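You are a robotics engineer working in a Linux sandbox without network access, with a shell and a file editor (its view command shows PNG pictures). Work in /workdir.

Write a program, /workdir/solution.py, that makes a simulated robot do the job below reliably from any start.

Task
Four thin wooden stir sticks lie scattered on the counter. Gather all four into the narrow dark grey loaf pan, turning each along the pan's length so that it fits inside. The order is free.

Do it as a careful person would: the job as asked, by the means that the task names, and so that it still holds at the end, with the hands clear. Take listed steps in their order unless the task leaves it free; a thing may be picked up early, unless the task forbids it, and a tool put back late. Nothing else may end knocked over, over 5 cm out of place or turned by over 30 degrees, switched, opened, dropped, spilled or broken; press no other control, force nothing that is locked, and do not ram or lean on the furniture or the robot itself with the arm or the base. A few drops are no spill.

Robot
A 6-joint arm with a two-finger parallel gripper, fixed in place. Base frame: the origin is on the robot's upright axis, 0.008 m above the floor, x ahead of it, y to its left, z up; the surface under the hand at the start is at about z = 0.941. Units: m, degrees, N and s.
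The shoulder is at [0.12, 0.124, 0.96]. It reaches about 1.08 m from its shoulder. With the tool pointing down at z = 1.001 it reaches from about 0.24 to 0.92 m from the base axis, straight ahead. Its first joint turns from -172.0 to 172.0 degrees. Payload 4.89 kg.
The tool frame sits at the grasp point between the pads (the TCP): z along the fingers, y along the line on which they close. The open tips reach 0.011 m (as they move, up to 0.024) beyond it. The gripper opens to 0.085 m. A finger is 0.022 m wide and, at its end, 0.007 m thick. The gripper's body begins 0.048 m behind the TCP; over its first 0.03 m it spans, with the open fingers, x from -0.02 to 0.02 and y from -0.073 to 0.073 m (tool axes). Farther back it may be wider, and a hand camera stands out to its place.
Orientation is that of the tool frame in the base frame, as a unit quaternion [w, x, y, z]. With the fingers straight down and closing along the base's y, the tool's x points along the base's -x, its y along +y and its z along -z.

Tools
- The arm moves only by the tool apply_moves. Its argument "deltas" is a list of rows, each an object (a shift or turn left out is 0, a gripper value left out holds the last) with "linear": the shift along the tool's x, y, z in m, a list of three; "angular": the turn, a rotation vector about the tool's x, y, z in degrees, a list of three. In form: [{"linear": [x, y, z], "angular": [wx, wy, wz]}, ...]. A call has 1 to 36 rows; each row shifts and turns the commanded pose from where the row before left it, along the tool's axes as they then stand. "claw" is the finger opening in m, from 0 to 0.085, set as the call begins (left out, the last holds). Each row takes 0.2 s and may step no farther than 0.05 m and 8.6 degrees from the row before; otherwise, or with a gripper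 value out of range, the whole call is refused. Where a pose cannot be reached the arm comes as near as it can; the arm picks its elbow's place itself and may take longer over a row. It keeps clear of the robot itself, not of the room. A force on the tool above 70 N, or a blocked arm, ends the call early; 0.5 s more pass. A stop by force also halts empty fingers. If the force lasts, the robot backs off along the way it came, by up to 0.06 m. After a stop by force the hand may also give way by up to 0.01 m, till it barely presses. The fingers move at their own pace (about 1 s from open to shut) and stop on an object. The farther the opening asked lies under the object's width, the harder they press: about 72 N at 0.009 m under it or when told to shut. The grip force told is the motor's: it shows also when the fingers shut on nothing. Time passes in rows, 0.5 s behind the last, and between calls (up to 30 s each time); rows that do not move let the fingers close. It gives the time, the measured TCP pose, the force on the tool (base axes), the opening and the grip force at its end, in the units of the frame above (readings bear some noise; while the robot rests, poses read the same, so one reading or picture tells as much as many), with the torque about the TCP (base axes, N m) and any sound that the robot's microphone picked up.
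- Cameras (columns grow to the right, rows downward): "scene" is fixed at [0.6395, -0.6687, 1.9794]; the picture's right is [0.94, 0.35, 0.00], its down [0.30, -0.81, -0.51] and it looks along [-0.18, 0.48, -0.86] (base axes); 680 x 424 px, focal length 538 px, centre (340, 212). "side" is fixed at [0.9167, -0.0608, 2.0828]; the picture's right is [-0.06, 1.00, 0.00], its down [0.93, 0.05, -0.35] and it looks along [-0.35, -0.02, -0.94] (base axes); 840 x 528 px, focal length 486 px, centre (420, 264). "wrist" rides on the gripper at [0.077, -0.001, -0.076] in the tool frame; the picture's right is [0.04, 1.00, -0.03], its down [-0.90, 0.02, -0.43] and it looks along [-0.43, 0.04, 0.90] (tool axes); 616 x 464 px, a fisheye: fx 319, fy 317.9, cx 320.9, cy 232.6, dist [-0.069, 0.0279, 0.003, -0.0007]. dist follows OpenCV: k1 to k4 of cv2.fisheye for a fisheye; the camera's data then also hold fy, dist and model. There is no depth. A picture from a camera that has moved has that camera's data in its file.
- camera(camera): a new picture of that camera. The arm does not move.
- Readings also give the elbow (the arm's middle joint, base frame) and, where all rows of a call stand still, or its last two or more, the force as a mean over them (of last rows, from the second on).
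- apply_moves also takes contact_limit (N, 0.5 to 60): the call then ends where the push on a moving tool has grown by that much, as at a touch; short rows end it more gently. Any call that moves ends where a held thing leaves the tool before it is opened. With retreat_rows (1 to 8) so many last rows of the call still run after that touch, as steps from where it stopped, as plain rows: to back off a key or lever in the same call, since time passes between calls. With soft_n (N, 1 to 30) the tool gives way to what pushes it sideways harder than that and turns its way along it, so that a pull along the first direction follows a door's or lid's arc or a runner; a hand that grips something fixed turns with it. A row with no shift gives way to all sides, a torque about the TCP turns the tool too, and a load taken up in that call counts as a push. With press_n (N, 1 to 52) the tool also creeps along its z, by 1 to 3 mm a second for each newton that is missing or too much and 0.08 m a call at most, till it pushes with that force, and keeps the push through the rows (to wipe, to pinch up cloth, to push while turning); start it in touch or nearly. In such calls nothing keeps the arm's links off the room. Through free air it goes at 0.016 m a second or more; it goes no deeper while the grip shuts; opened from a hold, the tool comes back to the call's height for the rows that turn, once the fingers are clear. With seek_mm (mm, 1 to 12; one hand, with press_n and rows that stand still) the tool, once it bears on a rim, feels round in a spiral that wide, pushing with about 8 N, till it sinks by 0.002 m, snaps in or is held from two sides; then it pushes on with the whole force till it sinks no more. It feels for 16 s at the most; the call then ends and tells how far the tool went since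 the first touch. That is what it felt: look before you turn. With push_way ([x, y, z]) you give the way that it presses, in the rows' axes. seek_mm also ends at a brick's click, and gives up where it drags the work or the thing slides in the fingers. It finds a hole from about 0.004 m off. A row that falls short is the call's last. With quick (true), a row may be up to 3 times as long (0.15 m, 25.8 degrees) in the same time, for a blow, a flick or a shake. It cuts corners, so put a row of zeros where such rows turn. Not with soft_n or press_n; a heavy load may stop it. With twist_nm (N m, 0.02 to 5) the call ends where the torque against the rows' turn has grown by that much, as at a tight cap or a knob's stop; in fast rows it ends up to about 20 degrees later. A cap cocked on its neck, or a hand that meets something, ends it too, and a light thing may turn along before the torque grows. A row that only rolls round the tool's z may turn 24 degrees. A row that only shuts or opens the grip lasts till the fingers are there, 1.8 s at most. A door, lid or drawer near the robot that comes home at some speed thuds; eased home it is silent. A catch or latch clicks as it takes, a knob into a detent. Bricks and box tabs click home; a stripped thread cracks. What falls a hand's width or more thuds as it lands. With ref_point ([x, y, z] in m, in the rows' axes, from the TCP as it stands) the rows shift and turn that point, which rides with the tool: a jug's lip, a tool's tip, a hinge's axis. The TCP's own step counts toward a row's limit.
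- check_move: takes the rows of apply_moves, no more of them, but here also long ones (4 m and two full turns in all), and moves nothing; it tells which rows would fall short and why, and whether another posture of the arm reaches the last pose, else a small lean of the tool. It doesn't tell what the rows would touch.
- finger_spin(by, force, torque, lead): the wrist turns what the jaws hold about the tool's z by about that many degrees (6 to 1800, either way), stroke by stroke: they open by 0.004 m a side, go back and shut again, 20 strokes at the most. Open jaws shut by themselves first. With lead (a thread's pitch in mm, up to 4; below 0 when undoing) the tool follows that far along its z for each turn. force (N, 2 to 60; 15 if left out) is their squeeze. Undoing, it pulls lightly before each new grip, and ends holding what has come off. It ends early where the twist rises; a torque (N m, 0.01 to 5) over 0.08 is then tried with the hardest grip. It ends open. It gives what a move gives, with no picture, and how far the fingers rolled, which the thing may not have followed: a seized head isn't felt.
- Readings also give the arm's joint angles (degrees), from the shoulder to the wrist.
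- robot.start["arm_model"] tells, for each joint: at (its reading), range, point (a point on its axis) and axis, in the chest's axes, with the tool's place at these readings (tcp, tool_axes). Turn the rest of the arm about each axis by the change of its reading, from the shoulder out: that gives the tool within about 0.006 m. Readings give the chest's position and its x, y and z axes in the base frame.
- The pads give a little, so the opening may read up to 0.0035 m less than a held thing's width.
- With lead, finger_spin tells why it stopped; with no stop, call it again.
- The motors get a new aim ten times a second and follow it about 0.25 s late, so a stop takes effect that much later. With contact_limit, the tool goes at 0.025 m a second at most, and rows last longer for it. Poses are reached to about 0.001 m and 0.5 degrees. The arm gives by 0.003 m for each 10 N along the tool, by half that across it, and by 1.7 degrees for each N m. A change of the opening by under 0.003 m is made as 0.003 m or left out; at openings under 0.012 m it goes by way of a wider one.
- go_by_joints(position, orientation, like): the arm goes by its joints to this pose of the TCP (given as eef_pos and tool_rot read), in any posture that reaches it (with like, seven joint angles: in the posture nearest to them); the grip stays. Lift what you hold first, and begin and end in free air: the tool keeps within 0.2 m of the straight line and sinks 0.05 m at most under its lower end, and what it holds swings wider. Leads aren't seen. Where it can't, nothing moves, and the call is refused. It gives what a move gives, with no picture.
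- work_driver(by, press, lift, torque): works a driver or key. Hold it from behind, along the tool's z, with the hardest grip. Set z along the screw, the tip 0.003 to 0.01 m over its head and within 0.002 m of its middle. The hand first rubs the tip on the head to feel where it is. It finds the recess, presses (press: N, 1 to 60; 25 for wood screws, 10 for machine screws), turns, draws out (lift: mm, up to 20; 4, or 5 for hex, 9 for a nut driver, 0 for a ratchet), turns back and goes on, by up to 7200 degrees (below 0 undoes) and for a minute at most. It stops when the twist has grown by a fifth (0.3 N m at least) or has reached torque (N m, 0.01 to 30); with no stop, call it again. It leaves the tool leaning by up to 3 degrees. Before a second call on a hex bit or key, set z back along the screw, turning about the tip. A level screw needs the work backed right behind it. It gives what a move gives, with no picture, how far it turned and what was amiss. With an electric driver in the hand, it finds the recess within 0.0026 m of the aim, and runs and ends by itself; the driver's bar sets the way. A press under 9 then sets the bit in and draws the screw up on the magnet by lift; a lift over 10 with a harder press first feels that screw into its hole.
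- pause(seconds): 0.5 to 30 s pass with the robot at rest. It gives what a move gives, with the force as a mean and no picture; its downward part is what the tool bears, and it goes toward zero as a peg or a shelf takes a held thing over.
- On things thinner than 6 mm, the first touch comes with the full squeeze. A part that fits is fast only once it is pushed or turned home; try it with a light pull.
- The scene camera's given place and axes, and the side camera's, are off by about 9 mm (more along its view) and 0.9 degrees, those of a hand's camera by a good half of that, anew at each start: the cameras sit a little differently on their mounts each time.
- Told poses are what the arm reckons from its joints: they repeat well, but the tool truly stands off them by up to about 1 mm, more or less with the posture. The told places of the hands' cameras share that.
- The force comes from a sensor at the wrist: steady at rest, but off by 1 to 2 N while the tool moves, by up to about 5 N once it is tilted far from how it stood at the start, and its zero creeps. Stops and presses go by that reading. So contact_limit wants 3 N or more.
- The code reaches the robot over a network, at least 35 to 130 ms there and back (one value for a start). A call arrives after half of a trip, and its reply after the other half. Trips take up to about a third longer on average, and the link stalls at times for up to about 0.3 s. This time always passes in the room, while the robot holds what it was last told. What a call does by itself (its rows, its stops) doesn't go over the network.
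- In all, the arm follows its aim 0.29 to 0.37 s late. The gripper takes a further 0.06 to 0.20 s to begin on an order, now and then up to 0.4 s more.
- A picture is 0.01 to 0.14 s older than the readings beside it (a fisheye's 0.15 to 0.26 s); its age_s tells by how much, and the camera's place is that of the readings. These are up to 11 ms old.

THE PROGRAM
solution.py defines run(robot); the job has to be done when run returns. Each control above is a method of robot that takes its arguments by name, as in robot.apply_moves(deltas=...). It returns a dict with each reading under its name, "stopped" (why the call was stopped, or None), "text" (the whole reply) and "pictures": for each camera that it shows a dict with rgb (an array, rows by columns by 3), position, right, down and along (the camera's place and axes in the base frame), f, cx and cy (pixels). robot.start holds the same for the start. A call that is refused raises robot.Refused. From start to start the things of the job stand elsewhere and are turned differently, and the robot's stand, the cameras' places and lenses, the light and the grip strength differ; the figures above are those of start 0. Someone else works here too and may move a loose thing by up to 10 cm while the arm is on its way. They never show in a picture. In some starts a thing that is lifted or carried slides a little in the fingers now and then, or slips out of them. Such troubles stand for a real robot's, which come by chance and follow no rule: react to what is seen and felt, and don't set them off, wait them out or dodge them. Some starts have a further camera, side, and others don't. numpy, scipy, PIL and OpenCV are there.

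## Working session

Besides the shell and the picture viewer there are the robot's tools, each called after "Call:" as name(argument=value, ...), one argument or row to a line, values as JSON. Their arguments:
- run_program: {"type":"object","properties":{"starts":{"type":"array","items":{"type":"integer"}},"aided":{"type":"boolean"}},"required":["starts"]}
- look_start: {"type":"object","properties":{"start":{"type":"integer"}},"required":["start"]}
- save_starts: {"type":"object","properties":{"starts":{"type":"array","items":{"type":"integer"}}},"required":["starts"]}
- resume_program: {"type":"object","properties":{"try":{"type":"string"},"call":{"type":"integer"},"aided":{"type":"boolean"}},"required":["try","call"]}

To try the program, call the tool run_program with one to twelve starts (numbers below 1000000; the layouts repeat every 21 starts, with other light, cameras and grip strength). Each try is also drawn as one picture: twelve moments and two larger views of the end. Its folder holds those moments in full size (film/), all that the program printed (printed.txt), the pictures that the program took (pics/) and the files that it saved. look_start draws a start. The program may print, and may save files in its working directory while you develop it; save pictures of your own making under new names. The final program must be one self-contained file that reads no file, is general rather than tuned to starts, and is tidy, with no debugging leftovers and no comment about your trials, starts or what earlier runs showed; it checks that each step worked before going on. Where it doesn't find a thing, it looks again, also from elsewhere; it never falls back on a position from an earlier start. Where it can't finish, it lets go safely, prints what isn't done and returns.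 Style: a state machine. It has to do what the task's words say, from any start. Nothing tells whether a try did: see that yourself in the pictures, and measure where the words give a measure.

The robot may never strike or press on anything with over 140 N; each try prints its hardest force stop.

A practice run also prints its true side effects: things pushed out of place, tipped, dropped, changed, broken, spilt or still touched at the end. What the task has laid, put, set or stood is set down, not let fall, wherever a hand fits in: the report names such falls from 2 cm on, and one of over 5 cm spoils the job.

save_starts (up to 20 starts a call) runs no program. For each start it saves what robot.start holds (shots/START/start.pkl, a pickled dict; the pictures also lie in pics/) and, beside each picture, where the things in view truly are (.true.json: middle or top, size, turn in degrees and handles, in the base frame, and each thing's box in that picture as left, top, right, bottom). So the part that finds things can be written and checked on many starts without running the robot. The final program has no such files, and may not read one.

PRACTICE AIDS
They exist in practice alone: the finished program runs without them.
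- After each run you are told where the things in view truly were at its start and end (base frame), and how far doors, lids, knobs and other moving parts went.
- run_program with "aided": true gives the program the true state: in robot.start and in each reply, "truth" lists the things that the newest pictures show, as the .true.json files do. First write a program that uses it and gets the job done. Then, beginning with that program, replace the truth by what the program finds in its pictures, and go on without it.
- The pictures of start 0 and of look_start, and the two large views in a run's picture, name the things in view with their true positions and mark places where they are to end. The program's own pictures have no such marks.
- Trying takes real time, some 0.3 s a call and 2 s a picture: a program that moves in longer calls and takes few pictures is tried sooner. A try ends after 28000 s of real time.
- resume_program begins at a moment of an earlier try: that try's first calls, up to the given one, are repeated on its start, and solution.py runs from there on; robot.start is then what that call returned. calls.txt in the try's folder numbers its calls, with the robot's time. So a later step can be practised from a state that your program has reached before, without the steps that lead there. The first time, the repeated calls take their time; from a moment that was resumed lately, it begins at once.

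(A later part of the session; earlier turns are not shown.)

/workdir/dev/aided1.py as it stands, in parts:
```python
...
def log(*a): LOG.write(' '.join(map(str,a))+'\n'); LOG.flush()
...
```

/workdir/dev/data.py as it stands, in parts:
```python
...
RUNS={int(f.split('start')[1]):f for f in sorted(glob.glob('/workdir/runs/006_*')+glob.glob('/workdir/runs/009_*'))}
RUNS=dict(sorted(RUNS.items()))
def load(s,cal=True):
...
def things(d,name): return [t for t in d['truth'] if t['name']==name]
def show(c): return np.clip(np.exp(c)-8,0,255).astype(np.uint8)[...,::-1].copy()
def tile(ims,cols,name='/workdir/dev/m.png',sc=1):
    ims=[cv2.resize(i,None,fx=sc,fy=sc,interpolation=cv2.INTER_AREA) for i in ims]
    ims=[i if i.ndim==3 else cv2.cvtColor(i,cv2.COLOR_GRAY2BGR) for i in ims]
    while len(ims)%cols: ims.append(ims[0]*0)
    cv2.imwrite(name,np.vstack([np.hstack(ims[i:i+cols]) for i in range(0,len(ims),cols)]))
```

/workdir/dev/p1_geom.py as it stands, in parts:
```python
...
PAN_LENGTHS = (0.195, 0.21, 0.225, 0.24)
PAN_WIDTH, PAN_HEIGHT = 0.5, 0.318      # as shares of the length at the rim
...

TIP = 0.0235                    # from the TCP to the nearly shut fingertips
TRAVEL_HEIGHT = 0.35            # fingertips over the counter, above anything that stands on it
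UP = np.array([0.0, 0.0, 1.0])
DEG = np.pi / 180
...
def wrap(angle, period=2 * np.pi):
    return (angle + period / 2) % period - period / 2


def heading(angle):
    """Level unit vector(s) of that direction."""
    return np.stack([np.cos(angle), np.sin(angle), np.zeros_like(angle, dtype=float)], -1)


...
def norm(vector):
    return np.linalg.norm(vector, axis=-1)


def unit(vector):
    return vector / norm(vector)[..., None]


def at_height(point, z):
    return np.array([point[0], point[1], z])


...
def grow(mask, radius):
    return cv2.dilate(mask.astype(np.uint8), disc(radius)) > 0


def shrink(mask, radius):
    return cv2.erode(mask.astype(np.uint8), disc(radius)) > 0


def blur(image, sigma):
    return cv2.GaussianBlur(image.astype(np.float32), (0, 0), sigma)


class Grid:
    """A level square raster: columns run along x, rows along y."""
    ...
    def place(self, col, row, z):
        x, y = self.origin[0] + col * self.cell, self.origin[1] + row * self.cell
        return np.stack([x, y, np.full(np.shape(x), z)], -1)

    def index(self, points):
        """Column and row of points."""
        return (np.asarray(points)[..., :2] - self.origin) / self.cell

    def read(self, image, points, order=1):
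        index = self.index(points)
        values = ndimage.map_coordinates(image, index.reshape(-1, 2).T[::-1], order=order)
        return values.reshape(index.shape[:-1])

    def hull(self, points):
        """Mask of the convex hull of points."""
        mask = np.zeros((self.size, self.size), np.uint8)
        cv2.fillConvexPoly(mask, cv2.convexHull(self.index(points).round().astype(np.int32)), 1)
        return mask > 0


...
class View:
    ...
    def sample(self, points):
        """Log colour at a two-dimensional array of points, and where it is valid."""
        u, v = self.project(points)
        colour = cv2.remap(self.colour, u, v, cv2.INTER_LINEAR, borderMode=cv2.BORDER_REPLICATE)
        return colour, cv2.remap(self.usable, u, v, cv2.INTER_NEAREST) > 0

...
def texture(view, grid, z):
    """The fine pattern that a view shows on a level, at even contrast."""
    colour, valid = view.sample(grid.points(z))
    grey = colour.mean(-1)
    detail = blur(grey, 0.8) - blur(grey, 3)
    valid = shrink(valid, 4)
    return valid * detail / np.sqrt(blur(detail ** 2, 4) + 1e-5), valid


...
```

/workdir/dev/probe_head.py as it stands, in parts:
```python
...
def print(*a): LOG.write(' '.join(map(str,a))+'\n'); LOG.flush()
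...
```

View /workdir/dev/m.png

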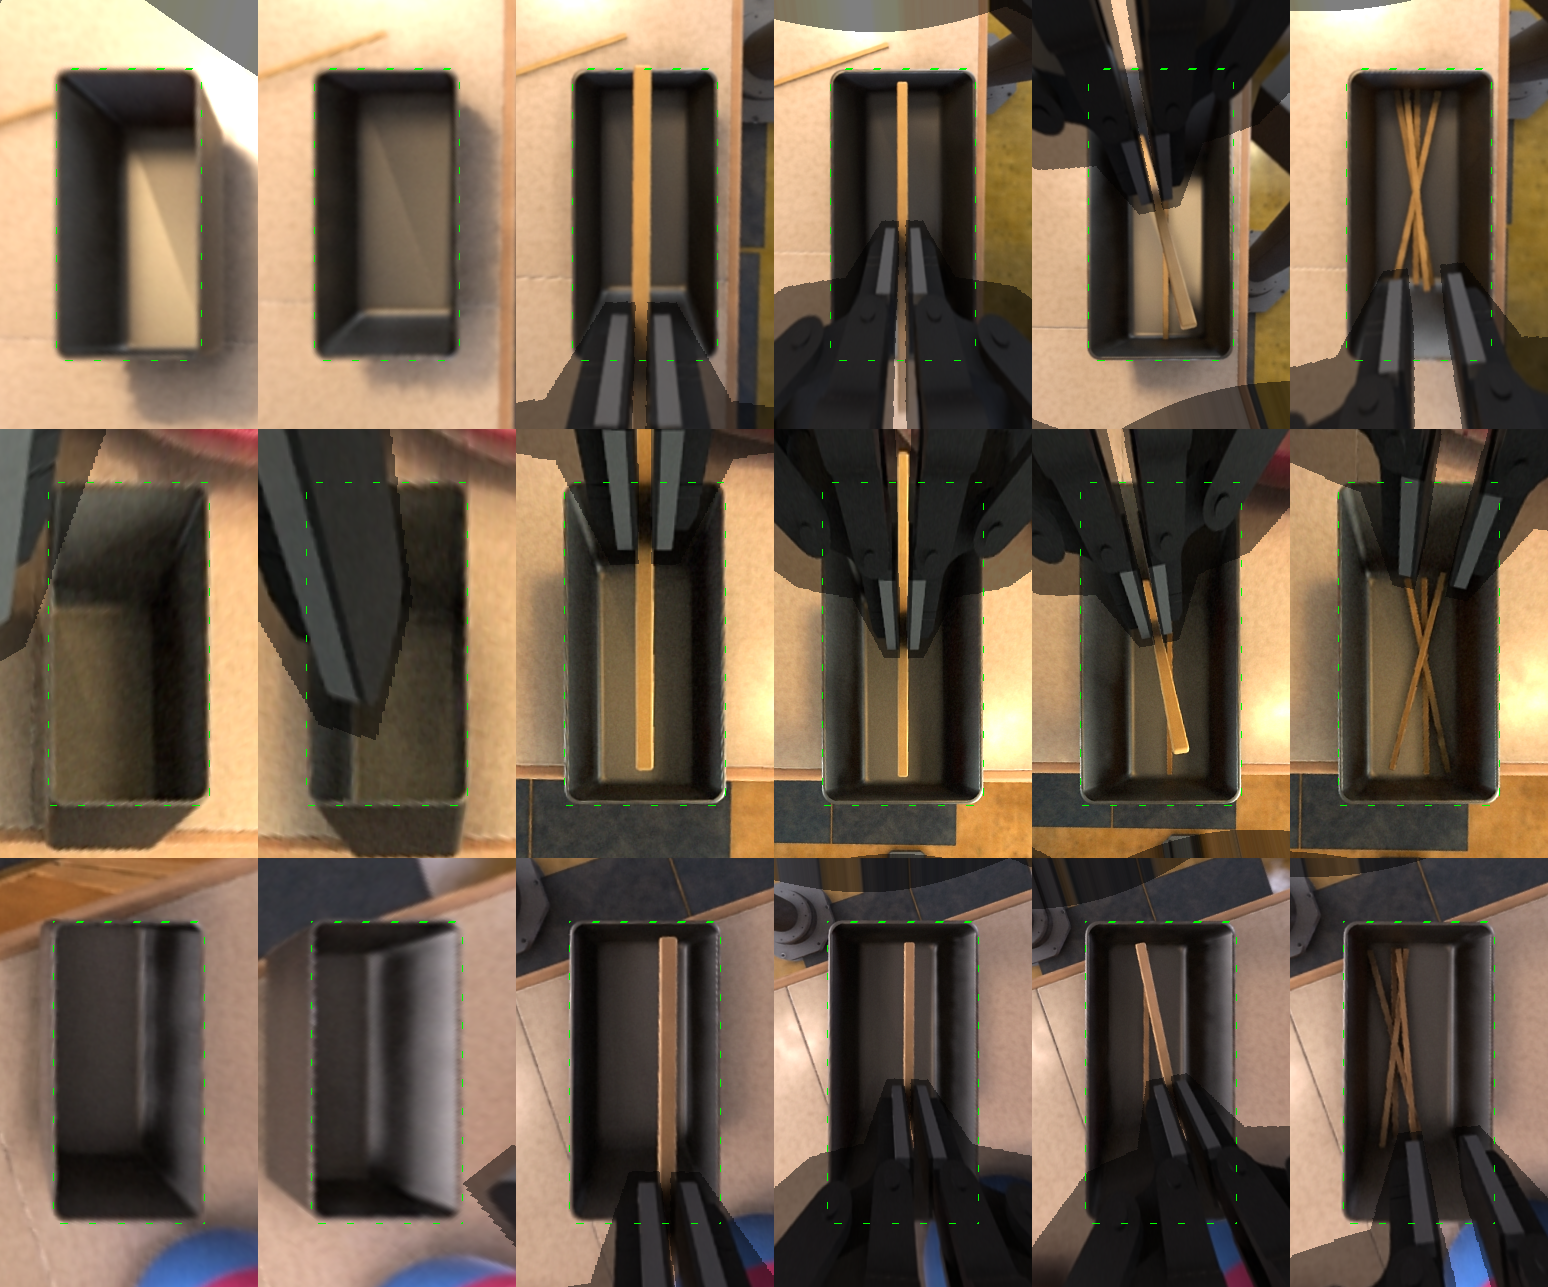

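```bash
cd /workdir/dev; cat > p2_counter.py <<'E'
# ---------------------------------------------------------------- the counter

def hue(colour):
    """Red over green and green over blue, which light and shade hardly change."""
    return colour[..., :2] - colour[..., 1:]


def glaring(colour):
    return colour[..., 0] > np.log(240)


class Counter:
    """The counter's height, colour and extent, and where each view shows it bare."""

    def __init__(self, z, views, spots):
        self.z = z
        self.views = views
        self.grid = Grid(WORKSPACE_CENTRE, WORKSPACE_HALF, 0.004)
        samples = [view.sample(spots[None]) for view in views]
        self.colour = np.median(np.concatenate([colour[valid] for colour, valid in samples]), 0)
        self.bare_in_view = self.find_bare()
        self.bare = grow(shrink(np.any(self.bare_in_view, 0), 3), 3)
        self.extent = self.grid.hull(self.grid.points(z)[self.bare])

    def resembles(self, colour):
        """Whether colours could be the counter's, in light or in shade."""
        red, blue = np.moveaxis(hue(colour) - hue(self.colour), -1, 0)
        light = colour[..., 1] - self.colour[1]
        tint_fits = glaring(colour) | (abs(red - 0.6 * blue) < 0.13)
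        return (light > -1.1) & (abs(blue + 0.06) < 0.25) & tint_fits

    def find_bare(self):
        """A view shows bare counter where colour fits and another view shows the same grain."""
        fine = Grid(WORKSPACE_CENTRE, WORKSPACE_HALF, self.grid.cell / 2)
        grains = [texture(view, fine, self.z)[0] for view in self.views]
        agreement = np.zeros((len(grains), self.grid.size, self.grid.size))
        for i, j in itertools.combinations(range(len(grains)), 2):
            shared = blur(cv2.pyrDown(grains[i] * grains[j]), 3)
            agreement[[i, j]] = np.maximum(agreement[[i, j]], shared)
        masks = []
        for view, shared in zip(self.views, agreement):
            colour, valid = view.sample(self.grid.points(self.z))
            alike = valid & shrink(grow(self.resembles(colour), 1), 1)
            sure = grow(shrink(alike & (shared > 0.42), 3), 3)
            masks.append(ndimage.binary_propagation(sure, mask=sure | alike & glaring(colour)))
        return masks

    def carries(self, points):
        """Whether points lie over the counter."""
        return self.grid.read(self.extent, points, order=0)


E
cat > p3_pan.py <<'E'
# ---------------------------------------------------------------- the pan

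@dataclass
class Pan:
    centre: np.ndarray          # on the counter
    angle: float
    length: float

    @property
    def rim_z(self):
        return self.centre[2] + PAN_HEIGHT * self.length

    @property
    def axes(self):
        return np.array([heading(self.angle), heading(self.angle + np.pi / 2), UP])

    @property
    def half_size(self):
        return self.length / 2 * np.array([1, PAN_WIDTH])

    def outside(self, points):
        """How far points lie outside the rim, seen from above; negative within."""
        return (abs((points - self.centre) @ self.axes[:2].T) - self.half_size).max(-1)

    def corners(self):
        box = itertools.product((-0.5, 0.5), (-PAN_WIDTH / 2, PAN_WIDTH / 2), (0, PAN_HEIGHT))
        return self.centre + self.length * np.array(list(box)) @ self.axes

    def rim_pieces(self):
        """Middles and outward normals of short straight pieces of the rim."""
        sides = [(x, s * PAN_WIDTH / 2, PAN_HEIGHT, 0, s, 0)
                 for s in (-1, 1) for x in np.linspace(-0.4, 0.4, 9)]
        ends = [(s / 2, y, PAN_HEIGHT, s, 0, 0) for s in (-1, 1) for y in np.linspace(-0.16, 0.16, 5)]
        middles, normals = np.hsplit(np.array(sides + ends), 2)
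        return self.centre + (self.length * middles - RIM_GLEAM * normals) @ self.axes, normals @ self.axes


def rim_edges(view, pan, reach):
    """For the rim pieces that stand against the background in a view: the spots where dark
    turns to light, the pieces' normals, and whether there is such an edge at all."""
    middles, normals = pan.rim_pieces()
    offsets = np.arange(-reach - 0.003, reach + 0.0031, 0.0005)
    sideways = np.linspace(-0.006, 0.006, 7)[:, None] * np.cross(normals, UP)[:, None]
    points = (middles[:, None] + sideways)[:, :, None] + offsets[:, None] * normals[:, None, None]
    colour, valid = view.sample(points.reshape(-1, len(offsets), 3))
    light = np.exp(colour.max(-1) / 2).reshape(points.shape[:3]).mean(1)
    valid = shrink(valid, 3).reshape(points.shape[:3])[:, 3]
    rise = valid * ndimage.gaussian_filter1d(light, 2, axis=1, order=1)
    rise[:, abs(offsets) > reach] = 0
    shown = valid[:, len(offsets) // 2] & ((unit(view.position - middles) * normals).sum(-1) < 0.15)
    spots = middles + offsets[rise.argmax(1), None] * normals
    return spots[shown], normals[shown], rise.max(1)[shown] > 0.15


def fit_pan(views, pan, resize=False):
    """Fit a pan to the rim edges near it. Returns it and the share of the shown rim that backs it."""
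    for reach in (0.02, 0.01, 0.005):
        spots, normals, found = map(np.concatenate, zip(*(rim_edges(v, pan, reach) for v in views)))
        if found.sum() < 6:
            return pan, 0.0
        radius = abs(normals @ pan.axes[:2].T) @ pan.half_size
        gaps = ((spots - pan.centre) * normals).sum(-1) - radius + RIM_GLEAM
        effect = np.column_stack([normals[:, :2], np.cross(spots - pan.centre, normals)[:, 2] / pan.length,
                                  resize * radius / pan.length])
        change = np.zeros(4)
        for tolerance in reach * np.array([1, 0.5, 0.3, 0.2, 0.2]):
            weighted = effect.T * found / (1 + ((gaps - effect @ change) / tolerance) ** 2) ** 2
            change = np.linalg.solve(weighted @ effect + 0.02 * np.eye(4), weighted @ gaps)
        pan = Pan(pan.centre + at_height(change, 0), pan.angle + change[2] / pan.length,
                  pan.length + change[3])
    backing = found & (abs(gaps - effect @ change) < 0.002)
    at_end = abs(normals @ pan.axes[0]) > 0.7
    return pan, min(backing[~at_end].sum() / ((~at_end).sum() + 1), backing[at_end].sum() / 3)


def find_pan(views, counter, length=None):
    """Look for a dark rectangle on the counter whose rim fits the pan's shape."""
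    grid = Grid(WORKSPACE_CENTRE, WORKSPACE_HALF, 0.006)
    points = grid.points(counter.z + PAN_HEIGHT * PAN_LENGTHS[0])
    votes, weights = 0, 0.01
    for view in views:
        colour, valid = view.sample(points)
        weight = valid * unit(view.position - points)[..., 2] ** 4
        votes += weight * np.clip((counter.colour.max() - colour.max(-1)) / 0.4 - 1.2, -1, 1)
        weights += weight
    darkness = (votes / weights * counter.carries(points)).astype(np.float32)

    guesses = []
    stencil = Grid((0, 0), 0.165, grid.cell).points(0)
    for size, angle in itertools.product([length] if length else PAN_LENGTHS, np.arange(0, 180, 10) * DEG):
        outside = Pan(np.zeros(3), angle, size).outside(stencil)
        body, border = outside < 0, (outside > 0) & (outside < 0.025)
        score = cv2.filter2D(darkness, -1, body / body.sum() - 0.6 * border / border.sum())
        _, best, _, cell = cv2.minMaxLoc(score)
        guesses.append((best, Pan(grid.place(*cell, counter.z), angle, size)))
    guesses.sort(key=lambda guess: -guess[0])
    fits = [fit_pan(views, fit_pan(views, guess, not length)[0], not length) for _, guess in guesses[:6]]
    pan, support = max(fits, key=lambda fit: fit[1])
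    return pan if support > PAN_SUPPORT else None


E
python - <<'E'
import re
s=open('p1_geom.py').read()
s=s.replace('''
TIP = 0.0235 ''','''RIM_GLEAM = 0.001               # the rim's bright lip makes the pan look smaller by this
PAN_SUPPORT = 0.6               # share of the rim that has to show where it is expected

WORKSPACE_CENTRE, WORKSPACE_HALF = (0.5, -0.1), 0.8
TIP = 0.0235 ''')
s=s.replace('''    colour, valid = view.sample(grid.points(z))
    grey = colour.mean(-1)
    detail = blur(grey, 0.8) - blur(grey, 3)
    valid = shrink(valid, 4)
    return valid * detail / np.sqrt(blur(detail ** 2, 4) + 1e-5), valid
''','''    points = grid.points(z)
    colour, valid = view.sample(points)
    grey = colour.mean(-1)
    detail = blur(grey, 0.9) - blur(grey, 2.5)
    valid = shrink(valid, 2) & (unit(view.position - points)[..., 2] > 0.45)
    return valid * detail / np.sqrt(blur(detail ** 2, 2) + 3e-6), valid
''')
open('p1_geom.py','w').write(s)
s=open('data.py').read()
s+='''
def counter_of(s,D,z):
    V=[d['view'] for d in D if d['cam']=='wrist' and d['tag'] in('up','survey')]
    spots=np.load(f'/workdir/dev/spots{s}.npy'); spots[:,2]=z
    return Counter(z,V,spots),V
'''
open('data.py','w').write(s)
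E
cat > t_pan.py <<'E'
from data import *
def err(p,t):
    if p is None: return 'NONE'
    a=np.radians(t['yaw']+90); d=p.centre-t['centre']
    return '%.0f,%.0f,%.0f'%(1e3*d@heading(a),1e3*d@heading(a+np.pi/2),np.degrees(wrap(p.angle-a,np.pi)))
for s in (list(map(int,sys.argv[1:])) or RUNS):
    D,z=load(s); t0=time.time(); C,V=counter_of(s,D,z); t1=time.time()
    W=[d for d in D if d['cam']=='wrist' and things(d,'loaf pan')]
    p=find_pan(V,C); t=things(W[0],'loaf pan')[0]
    print(s,'%.1f %.1f'%(t1-t0,time.time()-t1),err(p,t),p and 'dL %.1f sup %.2f'%(1e3*(p.length-max(t['size'])),fit_pan(V,p)[1]))
    if not p: continue
    for tag in('pan1','pan2','after'):
        o=[]
        for d in W:
            if d['tag']==tag: q=find_pan([d['view']],C,p.length); o.append(err(q,things(d,'loaf pan')[0])+(q and '(%.2f)'%fit_pan([d['view']],q)[1] or ''))
        print('   ',tag,*o)
E
python t_pan.py
```

```text
0 0.5 0.7 -0,0,0 dL -3.4 sup 0.89
    pan1 NONE NONE NONE 0,-0,-0(0.94) 1,-0,-1(0.88)
    pan2 NONE NONE NONE 1,-1,-1(0.67)
    after NONE NONE -0,-2,0(0.64) NONE
1 0.5 0.8 -2,-0,-0 dL -2.1 sup 0.78
    pan1 NONE -1,-0,0(0.94) -1,1,-0(0.93) NONE 57,-0,-0(0.67)
    pan2 -1,1,-1(0.92) -0,1,-1(0.92) NONE 40,1,-0(0.67)
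    after -0,1,-1(0.93) -1,1,-1(0.93) NONE 49,0,-1(0.33)
2 0.5 0.7 -1,-1,0 dL -2.6 sup 0.92
    pan1 -1,-1,0(0.95) -1,-1,0(0.94) 0,-1,0(0.88) -0,0,-0(0.95)
    pan2 -1,1,1(0.71) -1,-1,0(0.71) 0,-1,0(0.75) NONE
    after -0,0,1(0.94) -1,-2,0(0.88) 0,1,1(0.86) -1,-0,-0(0.62)
3 0.5 0.7 -1,0,-0 dL -3.1 sup 0.82
    pan1 0,1,-0(0.95) 2,1,-0(0.88) NONE
    pan2 1,2,-1(0.85) 3,1,-0(0.79) NONE
    after 1,2,-0(0.93) 2,0,-0(0.94) NONE
4 0.5 0.7 -2,0,-0 dL -2.7 sup 0.98
    pan1 1,1,-1(0.79) 1,1,0(0.67) 1,1,1(0.88) 2,2,0(0.79)
    pan2 NONE 2,0,-1(0.67) NONE NONE
    after 1,0,1(0.75) 2,2,0(0.71) 2,1,1(0.94) 2,2,0(0.62)
5 0.5 0.7 -2,-1,-1 dL -3.4 sup 0.96
    pan1 -1,0,-1(0.89) -2,-2,-0(0.94) -1,-0,-0(0.80) -0,-0,0(0.62)
    pan2 NONE NONE NONE -1,0,1(0.73)
    after NONE NONE -0,0,0(0.64) NONE
6 0.5 0.7 0,-1,-0 dL -1.6 sup 0.88
    pan1 1,-1,-1(0.94) 1,0,-0(0.72) -0,-1,0(0.93) 0,-1,-1(0.93)
    pan2 -2,-2,-2(0.85) 0,1,-0(0.93) -0,-1,0(0.70) -0,1,-0(0.78)
    after 1,-1,-1(0.88) 0,0,0(0.69) -1,-1,-0(0.92) 1,1,0(0.92)
8 0.5 0.7 -1,-0,-0 dL -1.7 sup 0.94
    pan1 -0,1,0(0.68) 0,-0,-0(0.71) -0,-0,1(0.88) 0,-0,-0(0.83)
    pan2 NONE NONE -61,1,-1(0.33) NONE
    after -0,0,-0(0.82) -1,0,-0(0.94) 0,-1,0(0.69) 0,0,-1(0.94)
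9 0.5 0.7 1,-0,-0 dL -2.3 sup 0.87
    pan1 -0,-0,-0(0.95) -0,1,-0(0.94) 0,-0,-0(0.94) -1,-1,-0(0.95)
    pan2 0,-1,-0(0.93) -1,-0,-0(0.86) -0,0,0(0.93) -0,-2,-1(0.86)
    after -0,-1,-1(0.94) -0,0,-1(0.88) -0,-1,0(0.94) -0,-1,-0(0.94)
10 0.5 0.7 1,1,0 dL -4.3 sup 0.86
    pan1 2,0,0(0.95) 1,0,0(0.94) 2,1,0(0.94) 1,0,0(0.94)
    pan2 2,2,-0(0.62) 2,-0,1(0.86) 2,-0,1(0.92) NONE
    after 2,0,0(0.94) 1,-0,0(0.94) 1,0,1(0.94) 2,-0,1(0.93)
12 0.5 0.7 0,1,0 dL -2.2 sup 0.89
    pan1 0,-0,0(0.95) 1,1,0(0.94) 0,0,0(0.94) 1,0,0(0.95)
    pan2 1,-0,1(0.86) 1,1,-0(0.64) NONE
    after 1,1,0(0.94) 1,-1,0(0.94) 0,0,0(0.89)
13 0.5 0.7 -1,0,0 dL -2.6 sup 0.84
    pan1 -1,1,0(0.84) -1,-1,-0(0.78) -1,1,0(0.83)
    pan2 NONE 19,-1,-1(0.75) -1,1,1(0.71)
    after -1,0,0(0.81) -1,0,-0(0.82) -1,0,1(0.81)
14 0.5 0.7 0,-0,-0 dL -3.6 sup 0.93
    pan1 -1,-1,-0(0.89) -1,-1,0(0.94) 1,-0,0(0.94) 0,0,-0(0.94)
    pan2 NONE NONE NONE -1,-0,-2(0.67)
    after 1,-1,0(0.89) -1,-0,1(0.94) NONE -1,1,0(0.93)
16 0.5 0.7 -0,-0,0 dL -3.3 sup 0.73
    pan1 -0,0,1(0.95) 1,-0,1(0.94) -1,0,0(0.94) 0,-0,-0(0.94)
    pan2 0,1,0(0.92) 2,0,0(0.79) NONE 2,-0,-1(0.86)
    after 0,1,0(0.94) 1,0,0(0.94) -0,0,-0(0.85) -0,0,-0(0.94)
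17 0.5 0.7 0,0,0 dL -3.4 sup 0.82
    pan1 -0,-1,-0(0.89) NONE NONE 0,-1,-0(0.82)
    pan2 NONE NONE 0,-1,0(0.85) NONE
    after -0,-0,-0(0.81) -0,-1,-1(0.88) -0,-1,0(0.81) 0,0,-0(0.79)
19 0.5 0.7 -2,1,0 dL -2.8 sup 0.92
    pan1 0,1,-0(0.95) 1,1,-0(0.94) 0,1,0(0.94)
    pan2 0,0,0(0.92) 1,2,-1(0.64) 0,0,1(0.83)
    after 0,1,-0(0.94) 1,1,-0(0.81) -0,1,1(0.93)
```

```bash
cd /workdir/dev; sed -i 's/^RIM_GLEAM = 0.001  /RIM_GLEAM = 0.0017 /' p1_geom.py; cat > t_rim.py <<'E'
from data import *
ims=[]
for a in sys.argv[1:]:
    s,tag,k=a.split(':'); s=int(s)
    D,z=load(s)
    d=[d for d in D if d['cam']=='wrist' and things(d,'loaf pan') and d['tag']==tag][int(k)]
    t=things(d,'loaf pan')[0]; c=np.array(t['centre']); c[2]=z; a=np.radians(t['yaw']+90); L=max(t['size']); pan=Pan(c,a,L)
    v,u=np.mgrid[-.15:.15:.0007,-.09:.09:.0007]
    P=at_height(c,pan.rim_z)+v[...,None]*heading(a)+u[...,None]*heading(a+np.pi/2)
    col,ok=d['view'].sample(P); im=show(col+.3); im[~ok]//=2
    for p,n,f in zip(*rim_edges(d['view'],pan,.008)):
        q=(p-c)@pan.axes.T; cv2.circle(im,(int((q[1]+.09)/.0007),int((q[0]+.15)/.0007)),2,(0,255,0) if f else (0,0,255),-1)
    ims.append(im)
tile(ims,6,sc=1)
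E
python t_rim.py 0:pan1:0 0:pan2:0 0:after:0 1:pan1:0 1:pan1:3 1:after:3 3:pan1:2 4:pan2:0 5:pan2:0 5:after:0 14:pan2:0 17:pan1:1
```

```text
(no output)
```

View /workdir/dev/m.png

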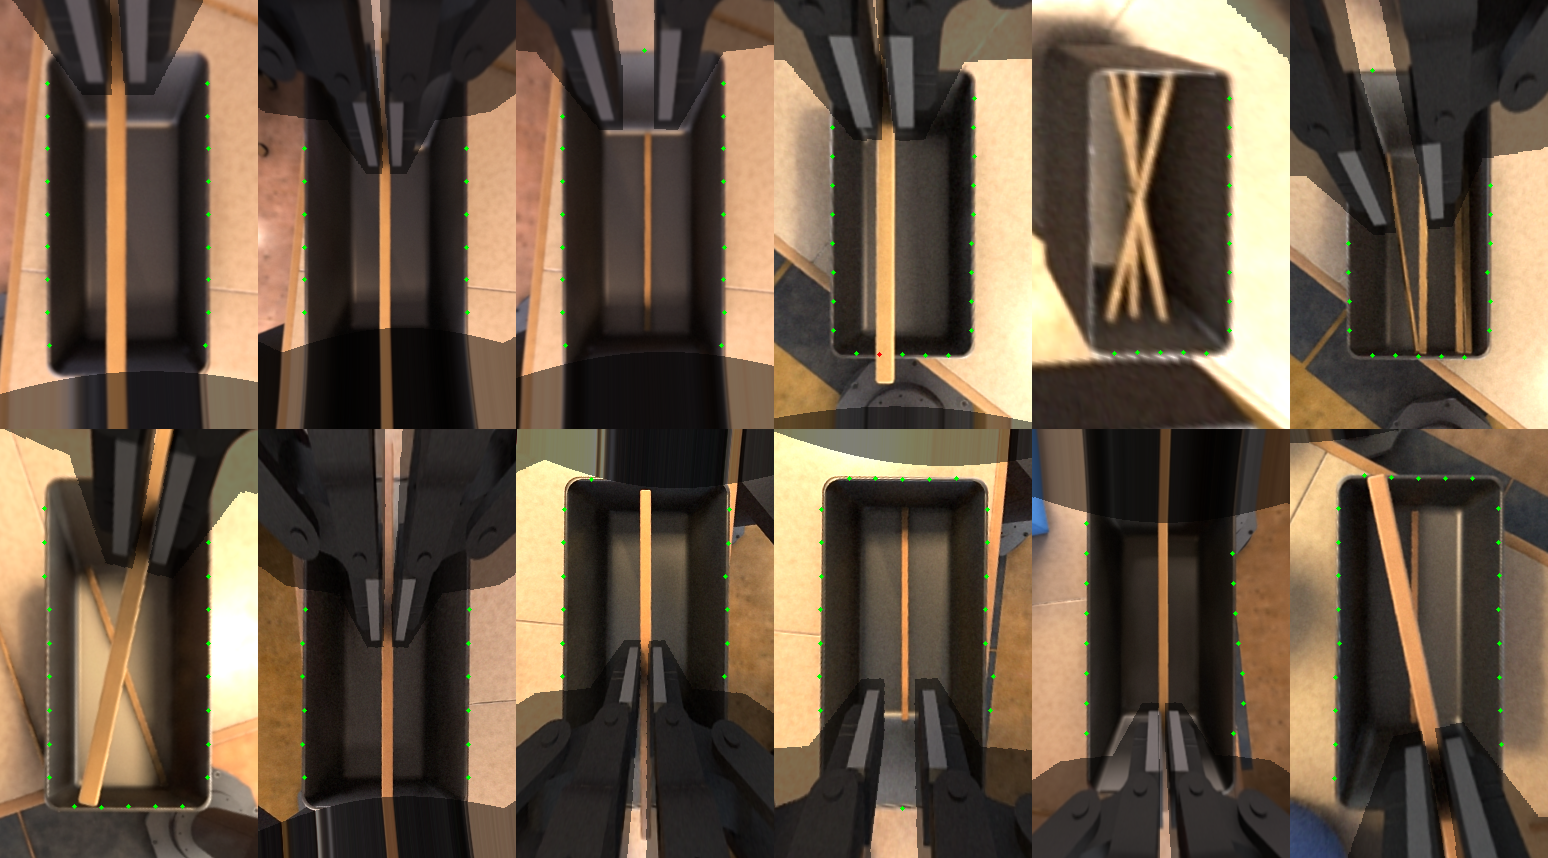

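```bash
cd /workdir/dev; ls p*_*.py; grep -n "RIM_GLEAM =" p1_geom.py; python - <<'E'
s=open('p3_pan.py').read()
a=s.index('def rim_edges'); b=s.index('def find_pan')
new='''def rim_edges(view, pan, reach):
    """For the rim pieces that stand against the background in a view: the spots where dark
    turns to light, the pieces' normals, and whether there is such an edge at all."""
    middles, normals = pan.rim_pieces()
    offsets = np.arange(-reach - 0.003, reach + 0.0031, 0.0005)
    sideways = np.linspace(-0.006, 0.006, 7)[:, None] * np.cross(normals, UP)[:, None]
    points = (middles[:, None] + sideways)[:, :, None] + offsets[:, None] * normals[:, None, None]
    colour, valid = view.sample(points.reshape(-1, len(offsets), 3))
    light = np.exp(colour.max(-1) / 2).reshape(points.shape[:3]).mean(1)
    valid = shrink(valid, 3).reshape(points.shape[:3])[:, 3]
    rise = valid * ndimage.gaussian_filter1d(light, 2, axis=1, order=1)
    rise *= np.exp(-(offsets / reach) ** 2) * (abs(offsets) <= reach)
    shown = valid[:, len(offsets) // 2] & ((unit(view.position - middles) * normals).sum(-1) < 0.15)
    spots = middles + offsets[rise.argmax(1), None] * normals
    return spots[shown], normals[shown], rise.max(1)[shown] > 0.15


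def fit_pan(views, pan, reaches, resize=False):
    """Fit a pan to the rim edges near it. Returns it, the share of the shown rim that backs it,
    and how many of the backing pieces belong to its ends."""
    for reach in reaches:
        spots, normals, found = map(np.concatenate, zip(*(rim_edges(v, pan, reach) for v in views)))
        radius = abs(normals @ pan.axes[:2].T) @ pan.half_size
        gaps = ((spots - pan.centre) * normals).sum(-1) - radius + RIM_GLEAM
        lever = np.cross(spots - pan.centre, normals)[:, 2]
        effect = np.column_stack([normals[:, :2], lever / pan.length, resize * radius / pan.length])
        change = np.zeros(4)
        for tolerance in reach * np.array([1, 0.5, 0.3, 0.3]):
            weighted = effect.T * found / (1 + ((gaps - effect @ change) / tolerance) ** 2) ** 2
            change = np.linalg.solve(weighted @ effect + 0.1 * np.eye(4), weighted @ gaps)
        pan = Pan(pan.centre + at_height(change, 0), pan.angle + change[2] / pan.length,
                  pan.length + change[3])
    backing = found & (abs(gaps - effect @ change) < 0.002)
    at_end = abs(normals @ pan.axes[0]) > 0.7
    return pan, backing.sum() / max(len(backing), 8), (backing & at_end).sum()


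def follow_pan(view, pan):
    """The pan as a view shows it, if it is still about where it was."""
    pan, support, _ = fit_pan([view], pan, (0.008, 0.004))
    return pan if support > PAN_SUPPORT else None


'''
s=s[:a]+new+s[b:]
a=s.index("    fits = [fit_pan")
s=s[:a]+'''    fits = [fit_pan(views, guess, (0.03, 0.02, 0.01, 0.005, 0.004), resize=not length)
            for _, guess in guesses[:6]]
    pan, support, end_pieces = max(fits, key=lambda fit: fit[1])
    return pan if support > PAN_SUPPORT and end_pieces >= 5 else None


'''
open('p3_pan.py','w').write(s)
E
cat > t_pan.py <<'E'
from data import *
def err(p,t):
    if p is None: return 'NONE'
    a=np.radians(t['yaw']+90); d=p.centre-t['centre']
    return '%.0f,%.0f,%.0f'%(1e3*d@heading(a),1e3*d@heading(a+np.pi/2),np.degrees(wrap(p.angle-a,np.pi)))
rng=np.random.default_rng(0); fp=[]
for s in (list(map(int,sys.argv[1:])) or RUNS):
    D,z=load(s); C,V=counter_of(s,D,z)
    W=[d for d in D if d['cam']=='wrist' and things(d,'loaf pan')]
    p=find_pan(V,C); t=things(W[0],'loaf pan')[0]
    o=[]
    for d in W:
        if d['tag'] in('pan2','after'):
            t2=things(d,'loaf pan')[0]; q0=Pan(at_height(t2['centre'],z)+[.002,-.002,0],np.radians(t2['yaw']+91),p.length)
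            q,sup,e=fit_pan([d['view']],q0,(.008,.004)); o.append(err(q,t2)+'(%.1f)'%sup)
            for k in range(10):
                q1=Pan(q0.centre+heading(rng.uniform(0,7))*rng.uniform(.02,.1),q0.angle+rng.normal()*.05,p.length); q=follow_pan(d['view'],q1); fp.append(q is not None and norm(q.centre-q0.centre)>.008)
    print(s,err(p,t),'dL %.1f'%(1e3*(p.length-max(t['size']))),*o)
print('false accept',np.mean(fp))
E
python t_pan.py
```

```text
p1_geom.py
p2_counter.py
p3_pan.py
probe_head.py
25:RIM_GLEAM = 0.0017              # the rim's bright lip makes the pan look smaller by this
0 0,0,0 dL -2.1 0,1,1(0.5) 0,0,0(0.7) 1,1,0(0.7) 0,1,-0(0.8) -0,-2,1(0.9) 0,-1,1(0.9) 1,-1,0(1.0) 1,1,-0(0.7)
1 -2,-0,-0 dL -1.2 -1,1,-0(1.0) -0,1,-1(1.0) 0,1,-1(0.9) -0,1,-1(1.0) -1,0,0(1.0) -0,0,0(1.0) 0,1,-0(1.0) 0,1,-0(1.0)
2 -0,-1,0 dL -0.9 -0,0,1(1.0) 0,-0,1(1.0) -1,-1,1(0.9) -1,-1,0(1.0) 0,-1,0(1.0) 0,0,0(1.0) -0,0,-0(1.0) -0,0,-0(1.0)
3 -0,0,-0 dL -1.7 1,2,-0(0.9) 1,2,-0(1.0) 2,1,-0(1.0) 1,1,0(1.0) -1,-0,0(0.9) -1,-0,1(0.9)
4 -1,0,-0 dL -0.5 -0,0,-0(1.0) 0,0,1(1.0) 0,1,0(1.0) 1,1,0(1.0) 1,1,1(1.0) 1,1,1(0.9) 1,1,0(1.0) 1,1,0(0.9)
5 -1,-1,-1 dL -1.8 -0,-0,-0(1.0) -1,-1,-0(0.9) -1,-2,-1(1.0) -2,-2,-0(1.0) -1,0,0(1.0) -0,0,0(1.0) -1,0,1(1.0) -0,-0,0(0.9)
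6 0,-1,-0 dL -0.2 1,1,1(1.0) 1,-0,-0(0.9) 0,1,0(1.0) 0,1,0(1.0) -0,-1,0(1.0) -1,-1,0(1.0) -0,2,1(1.0) 1,1,1(0.9)
8 -2,-0,-0 dL -0.4 -0,1,-0(1.0) 0,0,-0(1.0) 0,0,0(1.0) -1,0,-0(1.0) 3,1,1(1.0) -0,-1,0(1.0) 0,0,-0(1.0) 1,-0,-1(1.0)
9 1,-0,-0 dL -0.8 -0,-1,-0(1.0) -0,-1,-0(1.0) -0,-1,-1(1.0) 0,-0,-1(1.0) -0,0,0(1.0) -0,-1,0(1.0) -0,-1,-0(1.0) -0,-1,-0(1.0)
10 1,1,0 dL -2.6 2,1,0(1.0) 1,0,1(0.9) 1,2,-1(0.8) 1,0,1(1.0) 1,-0,1(1.0) 1,0,1(1.0) 1,2,-0(0.9) 1,0,1(0.9)
12 -0,1,0 dL -0.5 0,0,1(1.0) 1,1,0(1.0) 1,1,0(1.0) 0,-0,0(1.0) 0,-0,1(1.0) 0,0,0(1.0)
13 -1,1,0 dL -1.8 -1,0,1(0.9) -1,1,0(1.0) -1,0,0(0.8) -1,1,0(1.0) -1,1,0(0.9) -1,0,1(1.0)
14 1,-0,0 dL -0.9 1,-1,0(1.0) -1,-1,0(0.9) -0,-0,0(1.0) -0,-1,0(1.0) 1,-1,0(1.0) 1,0,0(0.9) -1,-0,-0(1.0) -0,0,0(0.9)
16 -0,-0,0 dL -2.1 -0,1,1(1.0) -0,1,0(1.0) 1,0,0(1.0) 0,0,0(1.0) -1,0,0(1.0) -0,0,-0(1.0) 0,0,-0(1.0) -0,0,-0(1.0)
17 0,-0,0 dL -2.0 0,-0,0(1.0) 0,-0,-0(0.9) -1,-0,-0(1.0) 0,-1,-1(1.0) -0,-0,0(0.9) 0,-0,0(0.9) 0,-0,0(1.0) 0,0,-0(1.0)
19 -2,1,0 dL -0.9 -0,0,0(1.0) -0,1,-0(1.0) 1,1,-0(1.0) 0,1,-0(1.0) -0,0,1(1.0) -0,1,0(0.9)
false accept 0.10333333333333333
```

```bash
cd /workdir/dev; cat > t_pan2.py <<'E'
from data import *
rng=np.random.default_rng(0); fp=[]; tp=[]
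for s in RUNS:
    D,z=load(s)
    W=[d for d in D if d['cam']=='wrist' and things(d,'loaf pan')]
    for d in W:
        if d['tag'] in('pan2','after'):
            t2=things(d,'loaf pan')[0]; q0=Pan(at_height(t2['centre'],z),np.radians(t2['yaw']+90),max(t2['size'])-.001)
            tp.append((round(float(fit_pan([d['view']],replace(q0,centre=q0.centre+[.002,-.002,0]),(.008,.004))[1]),2),s,d['tag']))
            for k in range(10):
                q1=Pan(q0.centre+heading(rng.uniform(0,7))*rng.uniform(.02,.1),q0.angle+rng.normal()*.05,q0.length); q,sup,e=fit_pan([d['view']],q1,(.008,.004))
                if sup>PAN_SUPPORT and norm(q.centre-q0.centre)>.008: fp.append((s,*((q.centre-q0.centre)@q0.axes[:2].T*1000).round().astype(int).tolist(),round(float(sup),2),int(e)))
print(sorted(tp)[:10]); print(len(fp)/len(tp)/10,fp[::3])
E
python t_pan2.py
```

```text
[(0.75, 0, 'pan2'), (0.82, 13, 'pan2'), (0.88, 5, 'after'), (0.88, 6, 'after'), (0.89, 5, 'after'), (0.9, 0, 'after'), (0.92, 12, 'after'), (0.94, 1, 'pan2'), (0.94, 2, 'pan2'), (0.94, 3, 'pan2')]
0.10500000000000001 [(0, 47, 0, 0.88, 0), (0, -43, -2, 0.88, 0), (0, 36, -1, 0.94, 0), (1, 19, 0, 0.93, 0), (1, 39, 1, 0.75, 0), (2, -31, 0, 0.67, 0), (2, 26, -1, 0.65, 0), (2, 20, 0, 0.61, 0), (2, 53, 0, 0.67, 0), (3, 55, 1, 0.81, 0), (3, 39, 1, 0.65, 0), (3, 62, 0, 0.63, 0), (4, -43, -1, 0.64, 0), (4, -87, 1, 0.89, 0), (4, -22, 1, 0.65, 0), (5, -27, -5, 0.71, 2), (5, 30, -3, 0.62, 0), (6, -45, 1, 0.88, 0), (8, -24, 0, 0.64, 0), (8, -56, 0, 0.68, 0), (9, -16, 0, 0.74, 2), (9, -22, 1, 0.72, 1), (9, -66, 1, 0.65, 0), (9, 59, -2, 0.88, 0), (9, 20, 0, 0.7, 0), (10, 37, 1, 0.67, 0), (10, -73, 0, 0.89, 0), (10, -50, 1, 0.88, 0), (10, -31, 0, 0.64, 0), (10, 36, 1, 0.63, 0), (12, 26, 1, 0.65, 0), (12, -38, -1, 0.61, 0), (13, -37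, -4, 0.75, 0), (14, 34, -1, 0.71, 0), (14, 43, -2, 0.62, 0), (14, 50, -2, 0.62, 0), (16, -1, 29, 0.69, 4), (16, 39, 0, 0.94, 0), (17, -60, 0, 1.0, 0), (17, 20, 0, 0.68, 0), (17, 26, 1, 0.67, 0), (17, 29, 4, 0.62, 0)]
```

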